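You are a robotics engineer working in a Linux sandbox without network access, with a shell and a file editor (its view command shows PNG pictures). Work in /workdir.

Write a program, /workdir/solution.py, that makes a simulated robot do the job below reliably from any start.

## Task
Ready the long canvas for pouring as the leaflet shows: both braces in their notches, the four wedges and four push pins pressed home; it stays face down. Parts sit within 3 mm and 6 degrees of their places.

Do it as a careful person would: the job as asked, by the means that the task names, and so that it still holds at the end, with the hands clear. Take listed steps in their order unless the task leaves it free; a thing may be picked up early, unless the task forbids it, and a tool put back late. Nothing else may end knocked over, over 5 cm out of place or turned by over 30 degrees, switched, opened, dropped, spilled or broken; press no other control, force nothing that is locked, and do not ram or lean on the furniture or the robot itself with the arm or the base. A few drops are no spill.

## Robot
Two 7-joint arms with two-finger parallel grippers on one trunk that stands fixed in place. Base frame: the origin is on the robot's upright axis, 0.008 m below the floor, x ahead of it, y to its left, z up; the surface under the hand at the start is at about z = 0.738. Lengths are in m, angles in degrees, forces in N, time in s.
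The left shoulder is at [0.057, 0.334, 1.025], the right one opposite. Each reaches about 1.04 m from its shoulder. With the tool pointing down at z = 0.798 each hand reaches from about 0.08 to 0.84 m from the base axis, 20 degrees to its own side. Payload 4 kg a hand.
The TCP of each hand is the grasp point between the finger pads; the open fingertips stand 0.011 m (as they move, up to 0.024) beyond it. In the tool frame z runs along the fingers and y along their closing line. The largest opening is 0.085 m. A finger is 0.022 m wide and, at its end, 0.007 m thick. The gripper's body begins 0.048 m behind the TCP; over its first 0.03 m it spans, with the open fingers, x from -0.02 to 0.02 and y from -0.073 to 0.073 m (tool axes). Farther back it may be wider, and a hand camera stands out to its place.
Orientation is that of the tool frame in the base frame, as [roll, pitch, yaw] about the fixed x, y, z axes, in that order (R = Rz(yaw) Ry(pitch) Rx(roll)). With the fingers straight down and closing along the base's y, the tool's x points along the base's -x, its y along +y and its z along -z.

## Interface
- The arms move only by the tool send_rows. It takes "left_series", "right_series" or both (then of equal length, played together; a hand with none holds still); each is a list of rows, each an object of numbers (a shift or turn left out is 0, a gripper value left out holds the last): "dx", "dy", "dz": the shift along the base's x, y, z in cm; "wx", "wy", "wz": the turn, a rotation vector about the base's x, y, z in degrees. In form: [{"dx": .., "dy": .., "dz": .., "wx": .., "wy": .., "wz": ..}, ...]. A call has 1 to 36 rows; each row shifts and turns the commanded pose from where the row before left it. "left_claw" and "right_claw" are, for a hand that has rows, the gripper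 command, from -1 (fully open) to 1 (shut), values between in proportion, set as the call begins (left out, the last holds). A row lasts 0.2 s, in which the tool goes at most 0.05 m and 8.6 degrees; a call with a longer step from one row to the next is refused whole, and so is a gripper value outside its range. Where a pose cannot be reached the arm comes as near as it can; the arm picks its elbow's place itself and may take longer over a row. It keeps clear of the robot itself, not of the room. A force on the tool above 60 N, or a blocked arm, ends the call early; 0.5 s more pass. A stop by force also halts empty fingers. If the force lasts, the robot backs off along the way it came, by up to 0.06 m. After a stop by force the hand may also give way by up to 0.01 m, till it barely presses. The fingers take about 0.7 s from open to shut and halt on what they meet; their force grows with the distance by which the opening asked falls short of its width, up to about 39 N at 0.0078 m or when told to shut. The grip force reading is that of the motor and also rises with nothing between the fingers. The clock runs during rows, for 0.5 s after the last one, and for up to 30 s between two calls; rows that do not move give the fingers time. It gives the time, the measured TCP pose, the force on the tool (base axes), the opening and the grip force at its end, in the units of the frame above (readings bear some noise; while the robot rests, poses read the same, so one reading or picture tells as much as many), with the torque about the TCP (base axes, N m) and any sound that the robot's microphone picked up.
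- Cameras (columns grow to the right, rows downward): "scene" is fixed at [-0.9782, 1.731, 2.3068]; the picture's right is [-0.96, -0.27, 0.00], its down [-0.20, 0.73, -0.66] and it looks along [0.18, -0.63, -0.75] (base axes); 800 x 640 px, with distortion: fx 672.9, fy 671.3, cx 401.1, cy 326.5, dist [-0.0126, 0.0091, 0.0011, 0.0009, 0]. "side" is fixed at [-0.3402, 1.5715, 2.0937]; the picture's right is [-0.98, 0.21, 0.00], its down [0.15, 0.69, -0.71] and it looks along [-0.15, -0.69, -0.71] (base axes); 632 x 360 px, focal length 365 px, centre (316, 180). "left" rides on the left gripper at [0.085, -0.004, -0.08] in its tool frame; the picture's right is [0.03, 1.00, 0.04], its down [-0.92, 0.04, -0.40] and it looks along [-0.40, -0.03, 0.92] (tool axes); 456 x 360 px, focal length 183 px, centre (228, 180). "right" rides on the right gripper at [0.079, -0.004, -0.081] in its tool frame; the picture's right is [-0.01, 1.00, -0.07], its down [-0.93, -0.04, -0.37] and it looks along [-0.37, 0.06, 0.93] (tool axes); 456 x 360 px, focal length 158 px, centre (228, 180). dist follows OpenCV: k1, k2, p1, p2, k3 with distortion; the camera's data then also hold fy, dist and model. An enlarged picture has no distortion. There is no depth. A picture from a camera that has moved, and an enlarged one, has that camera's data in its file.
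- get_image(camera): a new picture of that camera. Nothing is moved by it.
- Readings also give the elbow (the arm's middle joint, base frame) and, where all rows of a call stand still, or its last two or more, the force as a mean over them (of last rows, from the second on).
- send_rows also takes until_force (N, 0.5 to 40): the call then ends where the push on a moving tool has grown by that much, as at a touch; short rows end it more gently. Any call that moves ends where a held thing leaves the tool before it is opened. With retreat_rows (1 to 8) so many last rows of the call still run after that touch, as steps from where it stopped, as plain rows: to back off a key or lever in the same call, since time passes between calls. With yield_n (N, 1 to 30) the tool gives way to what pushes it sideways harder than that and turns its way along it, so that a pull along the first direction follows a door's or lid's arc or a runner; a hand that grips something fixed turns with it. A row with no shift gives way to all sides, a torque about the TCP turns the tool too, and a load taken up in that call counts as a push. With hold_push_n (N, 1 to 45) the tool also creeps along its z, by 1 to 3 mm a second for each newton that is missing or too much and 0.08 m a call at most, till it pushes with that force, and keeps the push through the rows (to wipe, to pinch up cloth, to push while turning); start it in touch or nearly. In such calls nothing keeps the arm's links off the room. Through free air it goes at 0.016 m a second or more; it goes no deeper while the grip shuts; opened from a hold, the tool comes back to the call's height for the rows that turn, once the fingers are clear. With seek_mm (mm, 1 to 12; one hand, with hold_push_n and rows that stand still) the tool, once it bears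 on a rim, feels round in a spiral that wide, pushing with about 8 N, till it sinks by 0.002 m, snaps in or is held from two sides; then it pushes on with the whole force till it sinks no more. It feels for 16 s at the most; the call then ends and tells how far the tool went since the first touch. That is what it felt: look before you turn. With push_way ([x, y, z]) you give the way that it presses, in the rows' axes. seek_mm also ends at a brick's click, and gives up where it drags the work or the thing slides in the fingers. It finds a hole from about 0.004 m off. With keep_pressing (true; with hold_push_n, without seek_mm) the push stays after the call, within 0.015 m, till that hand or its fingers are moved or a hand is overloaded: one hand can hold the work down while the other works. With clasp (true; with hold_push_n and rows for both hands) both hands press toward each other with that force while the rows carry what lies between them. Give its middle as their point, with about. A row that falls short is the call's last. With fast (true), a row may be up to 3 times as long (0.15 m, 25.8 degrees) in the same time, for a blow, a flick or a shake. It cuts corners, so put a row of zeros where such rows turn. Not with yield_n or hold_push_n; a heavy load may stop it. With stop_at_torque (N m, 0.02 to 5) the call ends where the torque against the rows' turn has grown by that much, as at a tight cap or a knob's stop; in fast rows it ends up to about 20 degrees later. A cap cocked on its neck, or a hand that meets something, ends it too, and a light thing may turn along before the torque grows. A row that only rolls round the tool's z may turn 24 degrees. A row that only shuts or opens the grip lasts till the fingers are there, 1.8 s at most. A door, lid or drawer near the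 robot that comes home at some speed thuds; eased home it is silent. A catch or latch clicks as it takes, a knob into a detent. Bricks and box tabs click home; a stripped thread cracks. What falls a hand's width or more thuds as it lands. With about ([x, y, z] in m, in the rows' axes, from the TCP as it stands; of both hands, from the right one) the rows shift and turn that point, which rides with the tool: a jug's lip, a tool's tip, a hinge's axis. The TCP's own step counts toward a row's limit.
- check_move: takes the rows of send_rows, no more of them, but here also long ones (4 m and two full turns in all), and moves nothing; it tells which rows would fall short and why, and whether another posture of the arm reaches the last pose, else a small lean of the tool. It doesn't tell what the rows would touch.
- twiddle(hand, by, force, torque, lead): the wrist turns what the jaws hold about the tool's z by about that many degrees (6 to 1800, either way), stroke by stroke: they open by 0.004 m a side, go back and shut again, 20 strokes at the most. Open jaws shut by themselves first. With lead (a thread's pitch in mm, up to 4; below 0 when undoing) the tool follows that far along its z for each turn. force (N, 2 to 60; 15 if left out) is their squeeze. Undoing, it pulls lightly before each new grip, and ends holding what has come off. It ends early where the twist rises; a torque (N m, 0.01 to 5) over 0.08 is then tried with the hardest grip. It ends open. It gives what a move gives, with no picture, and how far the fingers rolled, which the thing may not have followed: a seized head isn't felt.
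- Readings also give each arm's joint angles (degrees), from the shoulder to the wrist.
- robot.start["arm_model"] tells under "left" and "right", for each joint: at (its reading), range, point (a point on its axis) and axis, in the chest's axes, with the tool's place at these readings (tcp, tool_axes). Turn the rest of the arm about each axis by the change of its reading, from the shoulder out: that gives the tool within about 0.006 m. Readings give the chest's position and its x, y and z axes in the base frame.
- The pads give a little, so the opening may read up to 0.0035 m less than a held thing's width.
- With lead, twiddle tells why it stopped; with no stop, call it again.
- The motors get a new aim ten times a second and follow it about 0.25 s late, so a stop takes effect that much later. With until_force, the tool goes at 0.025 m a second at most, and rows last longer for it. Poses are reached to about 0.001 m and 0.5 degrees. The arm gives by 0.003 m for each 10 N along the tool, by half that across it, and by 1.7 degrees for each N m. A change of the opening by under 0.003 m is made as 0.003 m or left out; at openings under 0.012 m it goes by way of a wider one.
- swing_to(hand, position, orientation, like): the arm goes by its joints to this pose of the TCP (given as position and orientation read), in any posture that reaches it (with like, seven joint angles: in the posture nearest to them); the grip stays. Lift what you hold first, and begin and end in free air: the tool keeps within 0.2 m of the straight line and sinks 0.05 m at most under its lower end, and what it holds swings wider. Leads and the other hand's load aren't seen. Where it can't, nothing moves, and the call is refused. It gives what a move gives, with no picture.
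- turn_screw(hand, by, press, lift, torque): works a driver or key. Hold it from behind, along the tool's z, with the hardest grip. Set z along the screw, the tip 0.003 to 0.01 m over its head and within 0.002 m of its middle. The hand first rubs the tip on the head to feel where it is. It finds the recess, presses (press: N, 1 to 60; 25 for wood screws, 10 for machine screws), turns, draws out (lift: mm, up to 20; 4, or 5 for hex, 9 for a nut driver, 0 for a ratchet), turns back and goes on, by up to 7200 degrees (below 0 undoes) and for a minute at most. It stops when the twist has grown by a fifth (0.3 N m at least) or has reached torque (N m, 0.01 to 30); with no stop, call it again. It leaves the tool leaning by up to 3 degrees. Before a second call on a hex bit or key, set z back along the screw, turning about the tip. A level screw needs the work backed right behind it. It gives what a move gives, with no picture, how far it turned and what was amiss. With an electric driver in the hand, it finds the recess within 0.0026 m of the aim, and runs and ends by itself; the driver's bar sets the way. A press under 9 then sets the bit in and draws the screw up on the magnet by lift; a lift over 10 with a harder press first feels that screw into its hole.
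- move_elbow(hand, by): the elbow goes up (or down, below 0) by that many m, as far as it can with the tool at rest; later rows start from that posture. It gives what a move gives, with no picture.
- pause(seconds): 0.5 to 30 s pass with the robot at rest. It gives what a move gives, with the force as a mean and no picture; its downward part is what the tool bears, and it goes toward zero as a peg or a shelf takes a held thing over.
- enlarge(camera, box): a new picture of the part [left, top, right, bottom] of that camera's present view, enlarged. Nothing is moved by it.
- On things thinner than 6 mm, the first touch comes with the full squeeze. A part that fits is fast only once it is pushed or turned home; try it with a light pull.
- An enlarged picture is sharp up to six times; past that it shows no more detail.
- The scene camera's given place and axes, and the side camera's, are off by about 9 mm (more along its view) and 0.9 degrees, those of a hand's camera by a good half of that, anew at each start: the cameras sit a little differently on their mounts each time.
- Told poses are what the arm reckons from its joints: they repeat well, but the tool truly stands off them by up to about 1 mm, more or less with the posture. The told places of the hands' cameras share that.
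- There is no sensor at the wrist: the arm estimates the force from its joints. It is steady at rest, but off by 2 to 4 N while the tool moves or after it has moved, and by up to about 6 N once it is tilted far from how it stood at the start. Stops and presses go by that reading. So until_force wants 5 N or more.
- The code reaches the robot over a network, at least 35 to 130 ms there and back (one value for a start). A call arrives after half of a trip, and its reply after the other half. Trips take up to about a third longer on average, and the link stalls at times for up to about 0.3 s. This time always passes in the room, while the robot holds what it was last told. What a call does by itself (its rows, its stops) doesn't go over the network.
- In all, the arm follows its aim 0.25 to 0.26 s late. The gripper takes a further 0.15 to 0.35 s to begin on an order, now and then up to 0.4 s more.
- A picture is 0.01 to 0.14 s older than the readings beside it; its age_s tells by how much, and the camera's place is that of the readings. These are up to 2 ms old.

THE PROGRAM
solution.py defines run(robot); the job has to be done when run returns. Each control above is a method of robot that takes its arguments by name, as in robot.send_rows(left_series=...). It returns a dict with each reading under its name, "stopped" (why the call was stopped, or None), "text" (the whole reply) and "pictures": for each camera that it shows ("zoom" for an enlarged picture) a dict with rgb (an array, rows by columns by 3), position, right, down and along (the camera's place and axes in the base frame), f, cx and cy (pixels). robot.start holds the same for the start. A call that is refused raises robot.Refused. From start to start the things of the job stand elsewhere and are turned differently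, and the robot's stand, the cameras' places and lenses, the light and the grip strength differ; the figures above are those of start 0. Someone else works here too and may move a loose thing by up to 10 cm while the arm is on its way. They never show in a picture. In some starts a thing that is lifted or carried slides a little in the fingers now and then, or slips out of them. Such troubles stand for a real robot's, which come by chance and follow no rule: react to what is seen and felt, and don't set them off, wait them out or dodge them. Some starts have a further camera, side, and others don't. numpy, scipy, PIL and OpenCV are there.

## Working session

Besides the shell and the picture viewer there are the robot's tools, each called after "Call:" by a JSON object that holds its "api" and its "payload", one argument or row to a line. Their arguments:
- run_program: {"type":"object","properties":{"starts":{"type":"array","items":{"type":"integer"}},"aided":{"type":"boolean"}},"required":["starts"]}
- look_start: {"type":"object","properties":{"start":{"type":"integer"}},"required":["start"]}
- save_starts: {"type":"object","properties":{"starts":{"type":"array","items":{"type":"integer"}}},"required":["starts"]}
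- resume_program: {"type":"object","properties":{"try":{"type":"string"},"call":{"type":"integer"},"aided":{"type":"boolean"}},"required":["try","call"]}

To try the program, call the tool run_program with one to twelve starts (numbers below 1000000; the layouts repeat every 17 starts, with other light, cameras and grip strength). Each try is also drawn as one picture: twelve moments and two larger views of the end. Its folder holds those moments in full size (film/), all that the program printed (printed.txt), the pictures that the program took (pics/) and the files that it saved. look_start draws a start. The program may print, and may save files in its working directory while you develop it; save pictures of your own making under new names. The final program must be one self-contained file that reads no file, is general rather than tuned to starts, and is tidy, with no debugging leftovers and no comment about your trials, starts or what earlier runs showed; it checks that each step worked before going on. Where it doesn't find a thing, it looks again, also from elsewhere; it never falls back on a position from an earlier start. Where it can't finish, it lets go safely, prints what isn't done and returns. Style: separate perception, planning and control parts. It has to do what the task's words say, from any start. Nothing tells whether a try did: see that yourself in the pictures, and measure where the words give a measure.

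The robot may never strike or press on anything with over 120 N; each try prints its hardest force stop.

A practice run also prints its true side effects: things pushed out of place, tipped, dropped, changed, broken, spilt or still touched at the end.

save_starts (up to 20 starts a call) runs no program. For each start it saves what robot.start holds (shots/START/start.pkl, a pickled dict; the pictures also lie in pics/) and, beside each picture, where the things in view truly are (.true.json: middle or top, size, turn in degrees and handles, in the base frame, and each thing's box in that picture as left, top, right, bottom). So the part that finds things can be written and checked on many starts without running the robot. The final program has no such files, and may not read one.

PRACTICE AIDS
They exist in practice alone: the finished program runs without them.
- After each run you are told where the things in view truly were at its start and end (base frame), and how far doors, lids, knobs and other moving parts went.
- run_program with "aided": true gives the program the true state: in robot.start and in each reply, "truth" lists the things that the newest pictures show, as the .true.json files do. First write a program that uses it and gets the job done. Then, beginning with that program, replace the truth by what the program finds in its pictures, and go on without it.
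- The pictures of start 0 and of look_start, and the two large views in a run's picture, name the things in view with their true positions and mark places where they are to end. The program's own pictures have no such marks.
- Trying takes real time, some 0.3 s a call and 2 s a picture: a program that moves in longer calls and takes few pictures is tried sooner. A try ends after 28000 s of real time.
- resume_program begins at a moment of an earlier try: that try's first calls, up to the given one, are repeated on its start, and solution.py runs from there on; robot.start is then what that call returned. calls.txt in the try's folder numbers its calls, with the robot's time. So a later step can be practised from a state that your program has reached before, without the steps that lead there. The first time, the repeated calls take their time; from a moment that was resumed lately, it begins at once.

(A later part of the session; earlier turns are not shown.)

```bash
cd /workdir && ls && wc -l src/*.py && cat src/a_geom.py src/b_kit.py
```

```text
an0.py
an1.py
an2.py
collect.py
dev.py
drop.py
e1.py
e2.py
e3.py
e4.py
ed.py
ev.sh
lg.sh
lib0.py
mk.sh
mont.py
mv.sh
pic.py
pics
redo.py
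runs
sh.py
shots
solution.py
spy.py
src
src_011
src_013b
st.py
start0
summ.py
t1.py
t10.py
t11.py
t12.py
t13.py
t14.py
t15.py
t16.py
t2.py
t3.py
t4.py
t5.py
t6.py
t7.py
t8.py
t9.py
v
   97 src/a_geom.py
  237 src/b_kit.py
  156 src/c_view.py
  327 src/d_parts.py
  339 src/e_plan.py
  153 src/g_arm.py
  415 src/h_job.py
 1724 total
"""Readies a long canvas for pouring: two braces, then four wedges, then four push pins.

Lengths are in metres, angles in degrees, forces in newtons. A pose is a 4 x 4 matrix in the
robot's base frame unless said otherwise.
"""
import contextlib
import functools
import itertools
from dataclasses import dataclass, replace

import cv2
import numpy as np
from scipy.optimize import least_squares
from scipy.spatial.transform import Rotation

# ==================================================================================================
# Geometry
# ==================================================================================================

X, Y, Z = np.eye(3)
CORNERS = np.array([(-1, -1), (-1, 1), (1, 1), (1, -1)])


def turn(axis, degrees=1.0):
    return Rotation.from_rotvec(np.multiply(axis, degrees), degrees=True).as_matrix()


def rotation_vector(rotation):
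    return Rotation.from_matrix(rotation).as_rotvec(degrees=True)


def make_pose(position=(0, 0, 0), rotation=np.eye(3)):
    pose = np.eye(4)
    pose[:3, :3], pose[:3, 3] = rotation, position
    return pose


def inverse(pose):
    return make_pose(-pose[:3, :3].T @ pose[:3, 3], pose[:3, :3].T)


def apply(pose, points):
    return np.asarray(points) @ pose[:3, :3].T + pose[:3, 3]


def shifted(pose, by):
    return make_pose(pose[:3, 3] + by, pose[:3, :3])


def nudged(pose, change):
    """The pose after a shift (mm) and a turn (degrees), both in its own axes."""
    return pose @ make_pose(np.divide(change[:3], 1000), turn(change[3:]))


def blend(first, second, share):
    swing = rotation_vector(second[:3, :3] @ first[:3, :3].T)
    return make_pose((first + share * (second - first))[:3, 3], turn(swing, share) @ first[:3, :3])


def alike(first, second):
    between = inverse(first) @ second
    return length(between[:3, 3]) < 0.02 and length(rotation_vector(between[:3, :3])) < 18


def length(vector):
    return np.linalg.norm(vector, axis=-1)


def unit(vector):
    return vector / np.maximum(length(vector), 1e-12)[..., None]


def wrapped(angle):
    return (angle + 180) % 360 - 180


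def heading(vector):
    return np.degrees(np.arctan2(vector[1], vector[0]))


def angle_between(a, b):
    return np.degrees(np.arccos(np.clip(a @ b, -1, 1)))


def angle_about(axis, a, b):
    return np.degrees(np.arctan2(np.cross(a, b) @ axis, a @ b))


def circle(count):
    angles = np.linspace(0, 2 * np.pi, count, endpoint=False)
    return np.c_[np.cos(angles), np.sin(angles)]


def box_corners(xs, ys, zs):
    return np.array(list(itertools.product(xs, ys, zs)), float)


# ==================================================================================================
# Shapes of the kit (at its nominal size) and of the hand
# ==================================================================================================

# The canvas frame lies in the top of the bars: x across them and away from the robot, y to the left.
CANVAS_HALF = np.array([0.1, 0.2])
CANVAS_DEPTH = 0.0296
BAR_WIDTH = 0.035
CLOTH_HEM = 0.009
RING_AT = np.array([0.0780, 0.1775])
RING_RADIUS = 0.0086
NOTCH_AT, NOTCH_WIDTH, NOTCH_DEPTH, NOTCH_END = 0.0667, 0.0245, 0.0157, 0.0863
BOARD_THICKNESS = 0.0157
WORK_HEIGHT = 0.775  # where the search for the canvas begins; its real height is measured

FINGERS_DOWN = np.diag([1.0, -1.0, -1.0])
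FULL_OPENING = 0.085
WRIST_TO_TCP = 0.31


def fingertip(opening):
    """How far the fingertips stand beyond the TCP."""
    return np.interp(opening, [0, 0.02, 0.042, 0.064, 0.085], [0.0235, 0.024, 0.0222, 0.018, 0.011])


def hand_hulls(opening):
    """The fingers, their linkages and the palm, as convex point sets in the tool frame."""
    tip, half = fingertip(opening), opening / 2
    hulls = [np.r_[box_corners((-0.013, 0.013), (-0.02, 0.02), [-0.048]),
                   box_corners((-0.02, 0.02), (-0.045, 0.045), [-0.075])]]
    for side in (-1, 1):
        pad = box_corners((-0.011, 0.011), (half, half + 0.0075), (tip - 0.038, tip))
        back = box_corners((-0.008, 0.008), (half + 0.007, half + 0.0145), (tip - 0.04, tip - 0.006))
        link = np.r_[box_corners((-0.014, 0.014), (half + 0.001, half + 0.018), [tip - 0.037]),
                     box_corners((-0.018, 0.018), (half + 0.001, half + 0.034), [tip - 0.045]),
                     box_corners((-0.02, 0.02), (0.005, 0.068), [-0.068])]
        hulls += [hull * (1, side, 1) for hull in (pad, back, link)]
    return hulls


@functools.cache
def hand_points(opening):
    """Points all over the hand, its camera and the wrist, in the tool frame."""
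    hulls = hand_hulls(opening) + [box_corners(xs, (-y, y), zs) for xs, y, zs in (
        ((0.064, 0.1), 0.02, (-0.12, -0.08)), ((-0.055, -0.032), 0.016, (-0.121, -0.085)),
        ((-0.037, 0.037), 0.037, (-0.14, -0.103)), ((-0.045, 0.078), 0.045, (-0.17, -0.137)),
        ((-0.05, 0.05), 0.05, (-0.36, -0.17)))]
    shares = np.linspace(0, 1, 5)[:, None, None, None]
    points = [(hull * shares + hull[:, None] * (1 - shares)).reshape(-1, 3) for hull in hulls]
    return np.unique(np.concatenate(points).round(5), axis=0)


def block(*sections):
    """Rings of corner points of a solid with rectangular sections, each (z, half x, half y)."""
    return np.array([np.c_[CORNERS * (x, y), np.full(4, z)] for z, x, y in sections])


def lathe(*sections):
    """Rings of points of a solid with round sections, each (z, radius)."""
    return np.array([np.c_[circle(48) * radius, np.full(48, z)] for z, radius in sections])


@dataclass(frozen=True, eq=False)
class Kind:
    """A kind of part. Its frame lies in the middle of its top, with z up when it is seated."""
    name: str
    shape: np.ndarray     # rings of surface points from the top down
    seats: tuple          # (x, y, z, yaw) in the canvas frame
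    contrast: np.ndarray  # mixes of log colour that show its edges; on small parts they rise outwards
    edge: float           # a clear step in those mixes
    doubt: tuple          # how far it may be off a likely resting pose (mm, degrees)
    lying: np.ndarray     # its rotation when it lies on a flat ground


BRACE = Kind("brace", block((0, 0.0798, 0.0116), (-0.0157, 0.0798, 0.0116)),
             tuple((0, side * NOTCH_AT, 0, 0) for side in (-1, 1)),
             np.array([(0.3, 0.4, 0.3), (1.5, -1.5, 0), (0, 0.8, -0.8)]), 0.12, (3, 3, 3, 0.3, 2, 4), np.eye(3))
WEDGE = Kind("wedge", block((0, 0.0109, 0.003), (-0.014, 0.0109, 0.003), (-0.03, 0.01, 0.0015)),
             tuple((x * 0.0832, y * NOTCH_AT, 0.0146, 90) for x, y in CORNERS),
             np.array([(1.0, 0, 0), (1.0, 0, -1.0)]), 0.25, (3, 3, 3, 1, 2, 6), turn(X, 91))
PIN = Kind("push pin", lathe((0, 0.0085), (-0.0012, 0.011), (-0.0048, 0.011), (-0.0085, 0.006),
                             (-0.016, 0.0065), (-0.0215, 0.0133), (-0.023, 0.0133), (-0.0335, 0)),
           tuple((x, y, 0.023, 0) for x, y in CORNERS * RING_AT),
           np.array([(-1.0, 1.2, -0.2)]), 0.3, (3, 3, 3, 5, 5, 0.05), turn(Y, -96))
KINDS = (BRACE, WEDGE, PIN)


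@dataclass
class Box:
    pose: np.ndarray
    half: np.ndarray

    @classmethod
    def between(cls, frame, low, high):
        return cls(frame @ make_pose(np.add(low, high) / 2), np.abs(np.subtract(high, low)) / 2)

    def distance(self, points):
        """Distance from the surface, below zero inside."""
        beyond = np.abs(apply(inverse(self.pose), points)) - self.half
        return length(np.maximum(beyond, 0)) + np.minimum(beyond.max(-1), 0)

    def hides(self, eye, points):
        """Which of the points lie in the box or behind it, as seen from the eye."""
        eye, points = apply(inverse(self.pose), eye), apply(inverse(self.pose), points)
        core = self.half - 0.0012
        shares = (np.array([-core, core])[:, None] - eye) / (points - eye + 1e-12)
        return shares.min(0).max(-1) < np.minimum(shares.max(0).min(-1), 1)


def clearance(points, boxes, enough=0.03):
    """The least distance between the points and the boxes, as far as it is below enough."""
    low, high = points.min(0), points.max(0)
    near = [box for box in boxes
            if np.all(np.abs(box.pose[:3, 3] - (low + high) / 2)
                      < (high - low) / 2 + np.abs(box.pose[:3, :3]) @ box.half + enough)]
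    return min([enough] + [box.distance(points).min() for box in near])


@dataclass(eq=False)
class Part:
    kind: Kind
    pose: np.ndarray
    scale: float
    score: float = 0.0  # how well the pictures bear this pose out, from 0 to 1
    sight: tuple = (0, 0, 1)  # of a rough sighting: the line along which it may be off

    @property
    def shape(self):
        return self.kind.shape * self.scale

    @property
    def middle(self):
        return apply(self.pose, self.shape[:7].mean((0, 1)))

    @property
    def points(self):
        rings = self.shape[:, ::4] if self.kind is PIN else np.linspace(
            self.shape, np.roll(self.shape, 1, axis=1), 12, endpoint=False)
        return apply(self.pose, rings.reshape(-1, 3))

    @property
    def tilt(self):
        return angle_between(Z, self.pose[:3, 2])

    @property
    def upright(self):
        return self.tilt < 25

    def at(self, pose, score=0.0):
        return Part(self.kind, pose, self.scale, score)

    def centred(self, middle, rotation):
        return self.at(make_pose(middle - rotation @ self.at(np.eye(4)).middle, rotation))

    def boxes(self):
        shape = self.shape
        pieces = (shape[:3], shape[3:5], shape[5:7]) if self.kind is PIN else [shape]
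        return [Box.between(self.pose, piece.min((0, 1)), piece.max((0, 1))) for piece in pieces]


@dataclass
class Canvas:
    """Where the canvas lies and how large the kit is against its nominal size."""
    pose: np.ndarray
    scale: float

    def point(self, local):
        return apply(self.pose, np.multiply(local, self.scale))

    def local(self, points):
        return apply(inverse(self.pose), points) / self.scale

    def covers(self, point):
        return np.all(np.abs(self.local(point)[:2]) < CANVAS_HALF)

    def rings(self):
        return self.point(np.c_[CORNERS * RING_AT, np.zeros(4)])

    def seated(self, kind, seat):
        """A part as it would sit in that seat."""
        pose = make_pose(self.point(seat[:3]), self.pose[:3, :3] @ turn(Z, seat[3]))
        return Part(kind, pose, self.scale)

    def fixtures(self):
        """The table, the work board with its cleats and racks, and the canvas on it."""
        board, strip = -CANVAS_DEPTH, -CANVAS_DEPTH + BOARD_THICKNESS
        table = board - BOARD_THICKNESS
        (x, y), (inner_x, inner_y) = CANVAS_HALF, CANVAS_HALF - BAR_WIDTH
        near, far = NOTCH_AT - NOTCH_WIDTH / 2, NOTCH_AT + NOTCH_WIDTH / 2
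        spans = [((-1, -1.5, -0.2), (1, 1.5, table)),
                 ((-0.188, -0.424, table), (0.148, 0.424, board)),
                 ((-x, -y, board), (x, y, board + 0.0015)),
                 ((-0.108, 0.333, board), (0.093, 0.369, strip)),
                 ((-0.108, -0.366, board), (0.093, -0.335, strip))]
        for side in (-1, 1):
            spans += [((side * inner_x, low, board), (side * x, high, 0)) for low, high in (
                (-y, -far), (-near, near), (far, y))]
            spans += [((side * inner_x, -y, board), (side * x, y, -NOTCH_DEPTH)),
                      ((side * NOTCH_END, -y, board), (side * x, y, 0)),
                      ((-x, side * inner_y, board), (x, side * y, 0)),
                      ((side * x, -0.051, board), (side * (x + 0.014), 0.051, strip)),
                      ((-0.031, side * y, board), (0.031, side * (y + 0.014), strip))]
        return [Box.between(self.pose, *np.multiply(span, self.scale)) for span in spans]

    def leaflet_zone(self):
        """The room behind the board in which the leaflet leans back."""
        slope = self.pose @ make_pose((0.166, 0.02, -0.045), turn(Y, 32))
        return Box.between(slope, (0, -0.245, -0.05), (0.15, 0.245, 0.33))


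@dataclass
class Scene:
    """What is known of the work: the canvas, the loose parts and the seats that are filled."""
    canvas: Canvas
    loose: list
    filled: list  # (kind, seat)

    def loose_of(self, kind):
        return [part for part in self.loose if part.kind is kind]

    def open_seats(self, kind):
        return [seat for seat in kind.seats if (kind, seat) not in self.filled]

    def missing(self, kind):
        return len(self.open_seats(kind)) - len(self.loose_of(kind))

    def parts(self, without=None):
        return ([part for part in self.loose if part is not without]
                + [self.canvas.seated(kind, seat) for kind, seat in self.filled if (kind, seat) != without])

    def solids(self, without=None):
        return self.canvas.fixtures() + [box for part in self.parts(without) for box in part.boxes()]

    def obstacles(self, without=None):
        return self.solids(without) + [self.canvas.leaflet_zone()]
```

```bash
cd /workdir && cat src/c_view.py src/d_parts.py
```

```text
# ==================================================================================================
# Perception
# ==================================================================================================


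def camera_pose(picture):
    axes = np.c_[picture["right"], picture["down"], picture["along"]]
    return make_pose(picture["position"], Rotation.from_matrix(axes).as_matrix())


class View:
    """A hand camera's picture with its geometry and the pixels that the hand leaves free."""

    def __init__(self, picture, mount, correction, opening):
        self.rgb = picture["rgb"]
        self.focal = picture["f"]
        self.centre = np.array([picture["cx"], picture["cy"]]) - 0.5
        self.told = camera_pose(picture)
        self.pose = self.told @ correction
        self.tool = self.told @ inverse(mount)
        self.opening = opening
        self.free = np.ones(self.rgb.shape[:2], np.uint8)
        for hull in hand_hulls(opening):
            outline = cv2.convexHull(self.project(apply(self.tool, hull)).round().astype(np.int32))
            cv2.fillConvexPoly(self.free, outline, 0)
        margin = 2 * int(1 + 0.006 * self.focal) + 1
        self.free = cv2.erode(self.free, np.ones((margin, margin), np.uint8), borderValue=0)

    def project(self, points):
        local = apply(inverse(self.pose), points)
        return self.centre + self.focal * local[..., :2] / np.maximum(local[..., 2:], 0.005)

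    def ray(self, pixels):
        flat = (np.asarray(pixels) - self.centre) / self.focal
        return unit(np.concatenate([flat, np.ones_like(flat[..., :1])], -1) @ self.pose[:3, :3].T)

    def at_height(self, pixels, z):
        ray = self.ray(pixels)
        return self.pose[:3, 3] + ray * (z - self.pose[2, 3]) / np.minimum(ray[..., 2:], -1e-3)

    def sees(self, points):
        column, row = np.moveaxis(self.project(points).round().astype(int), -1, 0)
        rows, columns = self.free.shape
        return self.free[row.clip(0, rows - 1), column.clip(0, columns - 1)] > 0

    def pixel_size(self, point):
        return apply(inverse(self.pose), point)[2] / self.focal

    def log_colour(self, blur=0.7):
        return np.log(cv2.GaussianBlur(self.rgb.astype(np.float32), (0, 0), blur) + 12)

    def sample(self, image, points):
        """The image's values at a two-dimensional array of points in space."""
        pixels = self.project(points).astype(np.float32)
        return cv2.remap(image, pixels, None, cv2.INTER_LINEAR, borderMode=cv2.BORDER_REPLICATE)


def plane_grid(pose, half, step):
    """A square of points in the pose's xy plane, indexed by x, then y."""
    line = np.arange(-round(half / step), round(half / step) + 1) * step
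    return pose[:3, 3] + line[:, None, None] * pose[:3, 0] + line[None, :, None] * pose[:3, 1]


def patch_mean(image, offset, size, step):
    """For each cell of a grid image, the mean over a patch that lies at an offset from it."""
    cells = tuple(2 * round(extent / step / 2) + 1 for extent in size[::-1])
    shift = np.float32([[1, 0, -offset[1] / step], [0, 1, -offset[0] / step]])
    return cv2.warpAffine(cv2.blur(image, cells), shift, image.shape[1::-1])


# ---- the canvas ----------------------------------------------------------------------------------


def spot_canvas(view):
    """A rough canvas: four bars that are warmer in colour than what lies on both sides of them."""
    step = 0.005
    colour = view.log_colour()
    warmth = (colour[..., 0] + colour[..., 1]) / 2 - colour[..., 2]
    below = np.r_[view.pose[:2, 3], WORK_HEIGHT]
    best_score, best = 0.4, None
    for yaw in np.arange(-45, 46, 3):
        grid = plane_grid(make_pose(below, turn(Z, yaw)), 0.6, step)
        image = view.sample(warmth, grid)
        seen = view.sees(grid).astype(np.float32)
        for scale in np.arange(0.86, 1.15, 0.04):
            score = 0
            for axis, side, part in itertools.product((0, 1), (-1, 1), (-1, 1)):
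                across, along = np.eye(2)[axis], np.eye(2)[1 - axis]
                run = (CANVAS_HALF[1 - axis] - BAR_WIDTH - 0.01) * scale
                middle = (CANVAS_HALF[axis] - (BAR_WIDTH + CLOTH_HEM) / 2) * scale
                size = 0.01 * across + run * along
                inner, bar, outer = (side * (middle + out) * across + part * run / 2 * along
                                     for out in (-0.045, 0, 0.021))
                contrast = patch_mean(image, bar, size, step) - np.maximum(
                    patch_mean(image, inner, size, step), patch_mean(image, outer, size, step))
                score = score + np.tanh(contrast / 0.25) * patch_mean(seen, bar, size, step) / 8
            cell = np.unravel_index(score.argmax(), score.shape)
            if score[cell] > best_score:
                best_score, best = score[cell], Canvas(make_pose(grid[cell], turn(Z, yaw)), scale)
    return best


def find_ring(view, near, within):
    """The pixel at the middle of the ring printed round a pin hole, or None."""
    step = 0.0003
    grid = plane_grid(make_pose(near), within + 1.5 * RING_RADIUS, step)
    image = cv2.GaussianBlur(view.sample(view.log_colour(), grid)[..., :2].mean(-1), (0, 0), 1)
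    lines = cv2.morphologyEx(image, cv2.MORPH_BLACKHAT, np.ones((11, 11), np.uint8)) * view.sees(grid)
    matches = []
    for radius in range(round(0.85 * RING_RADIUS / step), round(1.15 * RING_RADIUS / step)):
        kernel = cv2.circle(np.zeros((81, 81), np.float32), (40, 40), radius, 1, 2)
        _, match, _, cell = cv2.minMaxLoc(cv2.filter2D(lines.clip(0, 0.2), -1, kernel / kernel.sum()))
        matches.append((match, radius, cell))
    match, radius, centre = max(matches)
    if match < 0.11:
        return None
    spokes = circle(72)
    terms = np.c_[np.ones(72), spokes, spokes[:, 0] * spokes[:, 1], spokes[:, 0] ** 2 - 0.5]
    for _ in range(3):
        radii = radius + np.arange(-6, 6.1, 0.5)
        cells = np.float32(centre + spokes[:, None] * radii[:, None])
        darkness = cv2.remap(lines, cells, None, cv2.INTER_LINEAR)
        weight = np.maximum(darkness - 0.5 * darkness.max(1, keepdims=True), 1e-9)
        found = weight @ radii / weight.sum(1)
        fit = np.linalg.lstsq(terms, found, rcond=None)[0]
        radius, centre = fit[0], centre + fit[1:3]
    if np.std(terms @ fit - found) > 0.6 or darkness.max(1).min() < 0.04:
        return None
    return view.project(grid[0, 0] + step * np.r_[centre[::-1], 0])


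def fit_canvas(sightings, guess, correction, doubt):
    """Fits the canvas and the camera's mount to ring sightings, each (view, ring number, pixel).

    doubt tells how far the following may be off, and what it leaves out stays as it is: the canvas's
    x, y (mm), yaw, height (mm) and size (percent), then the mount's shift (mm) and turn.
    Returns the canvas, the mount's correction and how far each sighting misses its ring.
    """
    def unpack(values):
        change = np.r_[values, np.zeros(11 - len(values))]
        pose = nudged(guess.pose, [change[0], change[1], change[3], 0, 0, change[2]])
        return Canvas(pose, guess.scale + change[4] / 100), nudged(correction, change[5:])

    def misses(values):
        canvas, mount = unpack(values)
        rings, rows = canvas.rings(), []
        for view, number, pixel in sightings:
            local = apply(inverse(view.told @ mount), rings[number])
            rows.append(local[:2] - local[2] * (pixel - view.centre) / view.focal)
        return np.reshape(rows, (-1, 2))

    values = least_squares(lambda v: np.r_[misses(v).ravel() / 0.0003, v / doubt],
                           np.zeros(len(doubt)), loss="soft_l1", f_scale=2).x
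    return *unpack(values), length(misses(values))


# ---- spotting parts in an overview ---------------------------------------------------------------


def spot_braces(view, canvas):
    """Rough braces: warm-coloured strips of the right size with an edge on all four sides."""
    step, scale = 0.002, canvas.scale
    half_length, half_width = BRACE.shape[0].max(0)[:2] * scale
    colour = view.log_colour(0.9) @ np.float32(BRACE.contrast.T)
    middle = view.at_height(np.array(view.free.shape[::-1]) / 2, canvas.point([0, 0, -0.018])[2])
    found = []
    for yaw in np.arange(0, 180, 3):
        grid = plane_grid(make_pose(middle, turn(Z, yaw)), 0.3, step)
        image, seen = view.sample(colour, grid), view.sees(grid)
        sides, ends = (np.tanh(length(patch_mean(np.gradient(image, axis=axis), (0, 0), size, step))
                               / (0.6 * BRACE.edge)) * seen
                       for axis, size in ((1, (0.04, 0)), (0, (0, 0.016))))
        near_side, near_end = cv2.dilate(sides, np.ones((1, 3))), cv2.dilate(ends, np.ones((5, 1)))
        pieces = [patch_mean(near_side, (along * half_length, side * 0.9 * half_width), (0.02, 0), step)
                  for along in (-0.65, 0, 0.65) for side in (-1, 1)]
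        pieces += 2 * [patch_mean(near_end, (side * half_length, 0), (0, 0), step) for side in (-1, 1)]
        body = (1.7 * half_length, half_width)
        crossings = cv2.dilate(ends, np.ones((round(body[0] / step) | 1, 1)))
        warmth = patch_mean(image[..., 1] + image[..., 2], (0, 0), body, step)
        score = np.exp(np.log(np.add(pieces, 0.01)).mean(0)) * (1 - 0.5 * crossings) * (warmth > 0.3)
        for cell in zip(*np.nonzero((score > 0.45) & (score == cv2.dilate(score, np.ones((15, 15)))))):
            found.append(Part(BRACE, make_pose(grid[cell], turn(Z, yaw)), scale, float(score[cell])))
    return distinct(found)


def spot_blobs(view, canvas, kind):
    """Rough push pins (red blobs) or wedges (small dark blobs without colour)."""
    colour = view.log_colour()
    height = canvas.point([0, 0, -0.008])[2]
    pixel = view.pixel_size(view.at_height(np.array(view.free.shape[::-1]) / 2, height))
    disc = cv2.getStructuringElement(cv2.MORPH_ELLIPSE, (round(0.04 / pixel) | 1,) * 2)
    mix = (colour @ np.float32(kind.contrast.T))[..., 0]
    depth = cv2.morphologyEx(mix, cv2.MORPH_BLACKHAT, disc)
    if kind is PIN:
        mask, areas = (depth > 0.35) & (mix < -0.6), (2.5e-4, 1.4e-3)
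    else:
        warmth = colour[..., 0] - colour[..., 2]
        grey = np.percentile(warmth[colour.mean(-1) > np.percentile(colour.mean(-1), 25)], 8)
        mask, areas = (depth > 0.28) & (warmth < grey + 0.38), (7e-5, 1.1e-3)
    mask = cv2.morphologyEx(np.uint8(mask), cv2.MORPH_OPEN, np.ones((3, 3)))
    count, labels, stats, centres = cv2.connectedComponentsWithStats(mask)
    found = []
    for label in range(1, count):
        blob = labels == label
        if (areas[0] < stats[label, 4] * pixel ** 2 < areas[1] and view.free[blob].all()
                and 0.014 < stats[label, 2:4].max() * pixel < 0.055):
            score = float(np.tanh(depth[blob].mean()))
            found.append(Part(kind, make_pose(view.at_height(centres[label], height) + 0.012 * Z),
                              canvas.scale, score))
    return found


def overlaps(part, others, margin=0.011):
    return any(box.distance(part.middle) < margin
               for other in others if other.kind is part.kind for box in other.boxes())


def distinct(parts):
    """The parts, best first, without second sightings of the same one."""
    kept = []
    for part in sorted(parts, key=lambda part: -part.score):
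        if not overlaps(part, kept):
            kept.append(part)
    return kept


def candidates(views, scene, kind, expected=None):
    """Rough sightings of parts that may not be known yet, the likeliest first."""
    canvas, found = scene.canvas, []
    for view in views:
        for part in spot_braces(view, canvas) if kind is BRACE else spot_blobs(view, canvas, kind):
            if canvas.local(part.middle)[0] > -0.2 and not overlaps(part, scene.loose):
                on_leaflet = canvas.leaflet_zone().hides(view.pose[:3, 3], part.middle[None])[0]
                unlikely = canvas.covers(part.middle) if expected is None else length(part.middle - expected) / 0.1
                part.score -= 0.5 * on_leaflet + 0.15 * unlikely + 0.2 * overlaps(part, scene.parts())
                part.sight = view.pose[:3, 3] - part.middle
                found.append(part)
    return distinct(found)


# ---- fitting a part's outline to close views -----------------------------------------------------


def block_edges(part, eye):
    """Pieces of a block's edges that face the eye: middles, half vectors, whether on its outline."""
    rings = part.shape
    following = np.roll(rings, -1, axis=1)
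    normals = np.cross(following[:-1] - rings[:-1], rings[1:] - rings[:-1])
    facing = (normals * (eye - rings[:-1])).sum(-1) > 0
    edges = []
    for k in range(4):
        edges.append((rings[0, k], following[0, k], facing[0, k], eye[2] > 0))
        edges.append((rings[-1, k], following[-1, k], facing[-1, k], eye[2] < rings[-1, 0, 2]))
        edges += [(rings[n, k], rings[n + 1, k], facing[n, k], facing[n, k - 1]) for n in range(len(facing))]
    pieces = []
    for start, end, first, second in edges:
        if first or second:
            count = 2 if length(end - start) < 0.018 else 3 if length(end - start) < 0.05 else 8
            pieces += [(start + (end - start) * (n + 0.7) / (count + 0.4),
                        (end - start) / (2 * count + 0.8), first != second) for n in range(count)]
    return [np.array(column) for column in zip(*pieces)]


def rim_edges(part, view):
    """Evenly spaced pieces of the outline of a push pin's head: middles, half vectors, ways out."""
    points, count = part.shape[:7].reshape(-1, 3), part.shape.shape[1]
    flat = view.project(apply(part.pose, points))
    flat = np.float32(5 + 190 * (flat - flat.min(0)) / np.ptp(flat, axis=0).max())
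    inside, sides = np.zeros((200, 200), np.uint8), []
    for first in range(0, len(points) - count, count):
        hull = first + cv2.convexHull(flat[first:first + 2 * count], returnPoints=False)[:, 0]
        cv2.fillConvexPoly(inside, flat[hull].round().astype(np.int32), 1)
        sides.append((hull, np.roll(hull, -1)))
    starts, ends = np.hstack(sides)
    along = flat[ends] - flat[starts]
    column, row = ((flat[starts] + flat[ends]) / 2 + 2 * unit(along[:, ::-1] * (1, -1))).round().astype(int).T
    run = np.cumsum(length(along) * (inside[row, column] == 0))
    places = np.interp((np.arange(28) + 0.5) / 28 * run[-1], np.r_[0, run], np.arange(len(run) + 1))
    starts, ends = points[starts[places.astype(int)]], points[ends[places.astype(int)]]
    normals = unit(along[places.astype(int), ::-1] * (1, -1))
    return starts + (places % 1)[:, None] * (ends - starts), 0.001 * unit(ends - starts), normals


class EdgeImage:
    """Measures, in one view, how clear an edge lies where a part's pose would put one."""

    def __init__(self, view, part, covers):
        self.view, self.covers, self.rising = view, covers, part.kind is not BRACE
        self.pixel = view.pixel_size(part.middle)
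        self.image = view.log_colour(0.6) @ np.float32(part.kind.contrast.T / part.kind.edge)
        self.slopes = {}

    def outline(self, part):
        """The visible edge pieces: middles (part frame), pixels along them, normals, outline flags."""
        view, eye = self.view, self.view.pose[:3, 3]
        if part.kind is PIN:
            middles, halves, outward = rim_edges(part, view)
            outer = np.ones(len(middles), bool)
        else:
            middles, halves, outer = block_edges(part, apply(inverse(part.pose), eye))
            outward = view.project(apply(part.pose, middles)) - view.project(part.middle)
        points = apply(part.pose, middles[:, None] + halves[:, None] * np.linspace(-1, 1, 5)[:, None])
        pixels = view.project(points)
        along = pixels[:, -1] - pixels[:, 0]
        seen = view.sees(points).all(1) & (length(along) * self.pixel > 0.4 * length(halves))
        for box in self.covers:
            seen &= ~box.hides(eye, points[:, 2])
        normals = unit(along[:, ::-1] * (1, -1))
        normals *= np.sign((outward * normals).sum(1))[:, None]
        return middles[seen], pixels[seen], normals[seen], outer[seen]

    def steps(self, pixels, normals, outer, shifts, blur):
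        """The step across each piece at each shift in pixels; 1 is a clear one."""
        if blur not in self.slopes:
            smooth = np.atleast_3d(cv2.GaussianBlur(self.image, (0, 0), blur)) * 2.5 * np.hypot(blur, 1.2)
            self.slopes[blur] = [np.float32(np.gradient(smooth, axis=axis)) for axis in (1, 0)]
        places = np.float32(pixels[:, :, None] + shifts[:, None])
        step = 0
        for slope, share in zip(self.slopes[blur], normals.T):
            values = cv2.remap(slope, places.reshape(-1, *places.shape[2:]), None, cv2.INTER_LINEAR)
            step = step + values.reshape(*places.shape[:3], -1).mean(1) * share[:, None, None]
        return length(np.where(self.rising & outer[:, None, None], np.maximum(step, 0), step))

    def support(self, part, shifts, blur):
        """For each shift of the part in space, its edges' summed clearness, and what that could be."""
        middles, pixels, normals, outer = self.outline(part)
        if len(outer) == 0:
            return np.zeros(len(shifts)), 0.0
        middles = apply(part.pose, middles)[:, None]
        moved = self.view.project(middles + shifts) - self.view.project(middles)
        weights = np.where(outer, 1.0, 0.3)
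        return weights @ np.tanh(self.steps(pixels, normals, outer, moved, blur)), weights.sum()

    def nearest_edges(self, part, reach):
        """The likeliest edge within reach of each piece: middles, normals, offsets, weights."""
        middles, pixels, normals, outer = self.outline(part)
        if len(outer) == 0:
            return middles, normals, np.zeros(0), np.zeros(0)
        reach = max(reach / self.pixel, 2.0)
        offsets = np.arange(-reach, reach + 0.1, 0.25)
        steps = self.steps(pixels, normals, outer, normals[:, None] * offsets[:, None], 0.8)
        peaks = (steps >= np.roll(steps, 1, 1)) & (steps >= np.roll(steps, -1, 1))
        peaks[:, [0, -1]] = False
        merit = peaks * steps / (1 + steps) * np.exp(-0.7 * (offsets / reach) ** 2)
        weights = np.tanh(3 * merit.max(1)) * np.where(outer, 1.0, 0.5)
        return middles, normals, (pixels[:, 2] * normals).sum(1) + offsets[merit.argmax(1)], weights


def best_shift(images, part, shifts, blur):
    """The part after the one of the shifts that suits the pictures best, with its score."""
    sums, totals = zip(*(image.support(part, shifts, max(0.8, round(blur / image.pixel, 1)))
                         for image in images))
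    scores = sum(sums) / (sum(totals) + 3 * len(images))
    return part.at(shifted(part.pose, shifts[scores.argmax()]), float(scores.max()))


def refine(images, part, doubt, reaches=(0.003, 0.002, 0.001, 0.001)):
    """Draws the part's outline onto the edges; doubt tells how far its pose may be off (mm, degrees)."""
    change = np.zeros(6)
    for reach in reaches:
        edges = [image.nearest_edges(part.at(nudged(part.pose, change)), reach) for image in images]

        def misses(values):
            pose, rows = nudged(part.pose, values), [values / doubt]
            for image, (middles, normals, offsets, weights) in zip(images, edges):
                across = (image.view.project(apply(pose, middles)) * normals).sum(1) - offsets
                rows.append(weights * across * image.pixel / (reach / 5))
            return np.concatenate(rows)

        change = least_squares(misses, change, loss="soft_l1", max_nfev=15).x
    return best_shift(images, part.at(nudged(part.pose, change)), np.zeros((1, 3)), 0)


def shift_grid(within):
    shifts = np.zeros((1, 3))
    for way in within:
        steps = round(length(way * (1, 1, 0.5)) / 0.0015)
        shifts = (shifts[:, None] + np.linspace(-way, way, 2 * steps + 1)).reshape(-1, 3)
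    return shifts


def fit_part(views, guesses, covers, within, doubt, plausible=bool, tries=6):
    """The part as the views show it, starting from the best few guesses; None if none is plausible.

    within holds the vectors along which a guess may be off, the least certain first.
    """
    central = guesses[len(guesses) // 2]
    covers = [box for box in covers if clearance(central.points, [box], 0.05) < 0.05]
    images = [EdgeImage(view, central, covers) for view in views]
    rough = sorted((best_shift(images, guess, shift_grid(within), 0.0007) for guess in guesses),
                   key=lambda part: -part.score)
    fine = []
    for part in itertools.islice(filter(plausible, rough), tries):
        part = best_shift(images, refine(images, part, doubt), shift_grid(within[:1]), 0.0005)
        fine.append(refine(images, part, doubt, reaches=(0.0015, 0.001)))
    return max(filter(plausible, fine), key=lambda part: part.score, default=None)


def usual_rotations(rough, canvas):
    """The usual ways in which a roughly spotted part stands or lies."""
    if rough.kind is BRACE:
        slopes = [0 * Z] + [side * 11 * canvas.pose[:3, axis] for axis in (0, 1) for side in (-1, 1)]
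        return [turn(slope) @ rough.pose[:3, :3] @ turn(Z, yaw) for slope in slopes for yaw in (-3, 0, 3)]
    standing = [turn(Z, yaw) @ turn(X, flip)
                for yaw in (range(0, 180, 15) if rough.kind is WEDGE else [0]) for flip in (0, 180)]
    lying = [turn(Z, yaw) @ rough.kind.lying for yaw in range(0, 360, 15)]
    return [canvas.pose[:3, :3] @ rotation for rotation in standing + lying]


def all_rotations(rough):
    """All the ways in which it may have come to rest."""
    if rough.kind is BRACE:
        return [turn(Z, heading(rough.pose[:, 0])) @ turn(Y, pitch) @ turn(X, roll)
                for pitch in range(-20, 21, 4) for roll in range(-75, 91, 15)]
    if rough.kind is WEDGE:
        tilts = [turn(Y, roll) @ turn(X, tilt)
                 for roll in range(-90, 91, 30) for tilt in range(0, 181, 30) if abs(roll) < 90 or not tilt]
    else:
        tilts = [turn(Y, -tilt) for tilt in (0, 20, 40, 60, 78, 96, 115, 135, 155, 180)]
    return [turn(Z, yaw) @ tilt for tilt in tilts for yaw in range(0, 360, 15)]


def at_rest(part, solids):
    """Whether the part neither floats nor runs through anything; a tip may stick in a rack or a bar."""
    points, grounds = part.points, [box for box in solids if box.half[:2].min() > BAR_WIDTH]
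    body = points[points[:, 2] > part.middle[2]] if part.kind is not BRACE and part.tilt < 60 else points
    small = [box.pose[:3, 3] for box in solids if box.half.max() < 0.02]
    return (clearance(points, solids) < 0.005 and clearance(points, grounds) > -0.007
            and clearance(np.r_[body, (body + part.middle) / 2], solids) > -0.004
            and not (small and clearance(np.array(small), part.boxes()) < -0.001))


def measure_loose(views, rough, canvas, solids):
    """The usual pose that suits a roughly spotted part best, or None."""
    height = canvas.local(rough.middle)[2]
    guesses = [rough.centred(rough.middle + np.divide(rough.sight, rough.sight[2]) * (level - height), rotation)
               for level in (-0.038, -0.023, -0.008, 0.007) for rotation in usual_rotations(rough, canvas)]
    within = rough.pose[:3, :3] * ((0.018, 0.009, 0.006) if rough.kind is BRACE else (0.009, 0.009, 0.006))
    return fit_part(views, guesses, solids, within.T, rough.kind.doubt, lambda part: at_rest(part, solids))


def measure_fallen(views, rough, solids):
    """Of all poses, the one that suits a part best whose place is about known, or None."""
    guesses = [rough.centred(rough.middle, rotation) for rotation in all_rotations(rough)] + [rough]
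    part = fit_part(views, guesses, solids, np.diag((0.006, 0.006, 0.009)),
                    np.maximum(rough.kind.doubt, (0, 0, 0, 8, 8, 0)), lambda part: at_rest(part, solids), tries=16)
    if part is None or part.upright:
        return part
    gap = clearance(np.r_[part.middle[:2], part.points[:, 2].min()][None], solids)
    return part.at(shifted(part.pose, -gap * Z), part.score) if abs(gap) < 0.003 else part


def measure_seated(views, goal, solids):
    """The part that the views show in a seat, or in the mouth of it; None if there is none."""
    part = fit_part(views, [goal], solids, (goal.pose[:3, :3] * (0.0075, 0.003, 0.003)).T, (3, 3, 1, 1, 1, 2))
    off = part.middle - goal.middle
    least, aside, above = (0.78, 0.0026, 0.005) if part.kind is BRACE else (0.55, 0.004, 0.012)
    return part if part.score > least and length(off[:2]) < aside and off[2] < above else None


def measure_again(view, part, solids):
    """The part where one more view shows it, or None if that view shows it gone."""
    if EdgeImage(view, part, solids).outline(part)[3].sum() < 7:
        return part
    seen = fit_part([view], [part], solids, 0.003 * np.eye(3)[:2], (1, 1, 0.3, 0.3, 0.3, 1))
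    return seen if seen.score > (0.62 if part.kind is BRACE else 0.48 if part.upright else 0.33) else None


def measure_held(view, part):
    """A held part as the hand's own camera shows it: unchanged, unless it has clearly slid."""
    closing = view.tool[:3, 1]
    still = fit_part([view], [part], [], [0.003 * closing], np.full(6, 0.4))
    pivot = view.tool @ make_pose((fingertip(view.opening) - 0.006) * Z)
    tilts, swivel = ([0], 0.02) if part.kind is WEDGE else (range(-12, 13, 4), 1)  # a wedge's tilt hardly shows
    guesses = [part.at(nudged(pivot, [0, 0, 0, 0, tilt, 0]) @ inverse(pivot) @ still.pose) for tilt in tilts]
    within = [0.009 * Z] + [0.012 * part.pose[:3, 0]] * (part.kind is BRACE)
    doubt = np.r_[np.ones(3), swivel * (0.5 + np.abs(closing @ part.pose[:3, :3]))]
    slid = fit_part([view], guesses, [], within, doubt)
    if slid.score < max(still.score + 0.15, 0.55):
        return part.at(part.pose, still.score)
    return part.at(shifted(slid.pose, (part.middle - slid.middle) @ closing * closing), slid.score)
```

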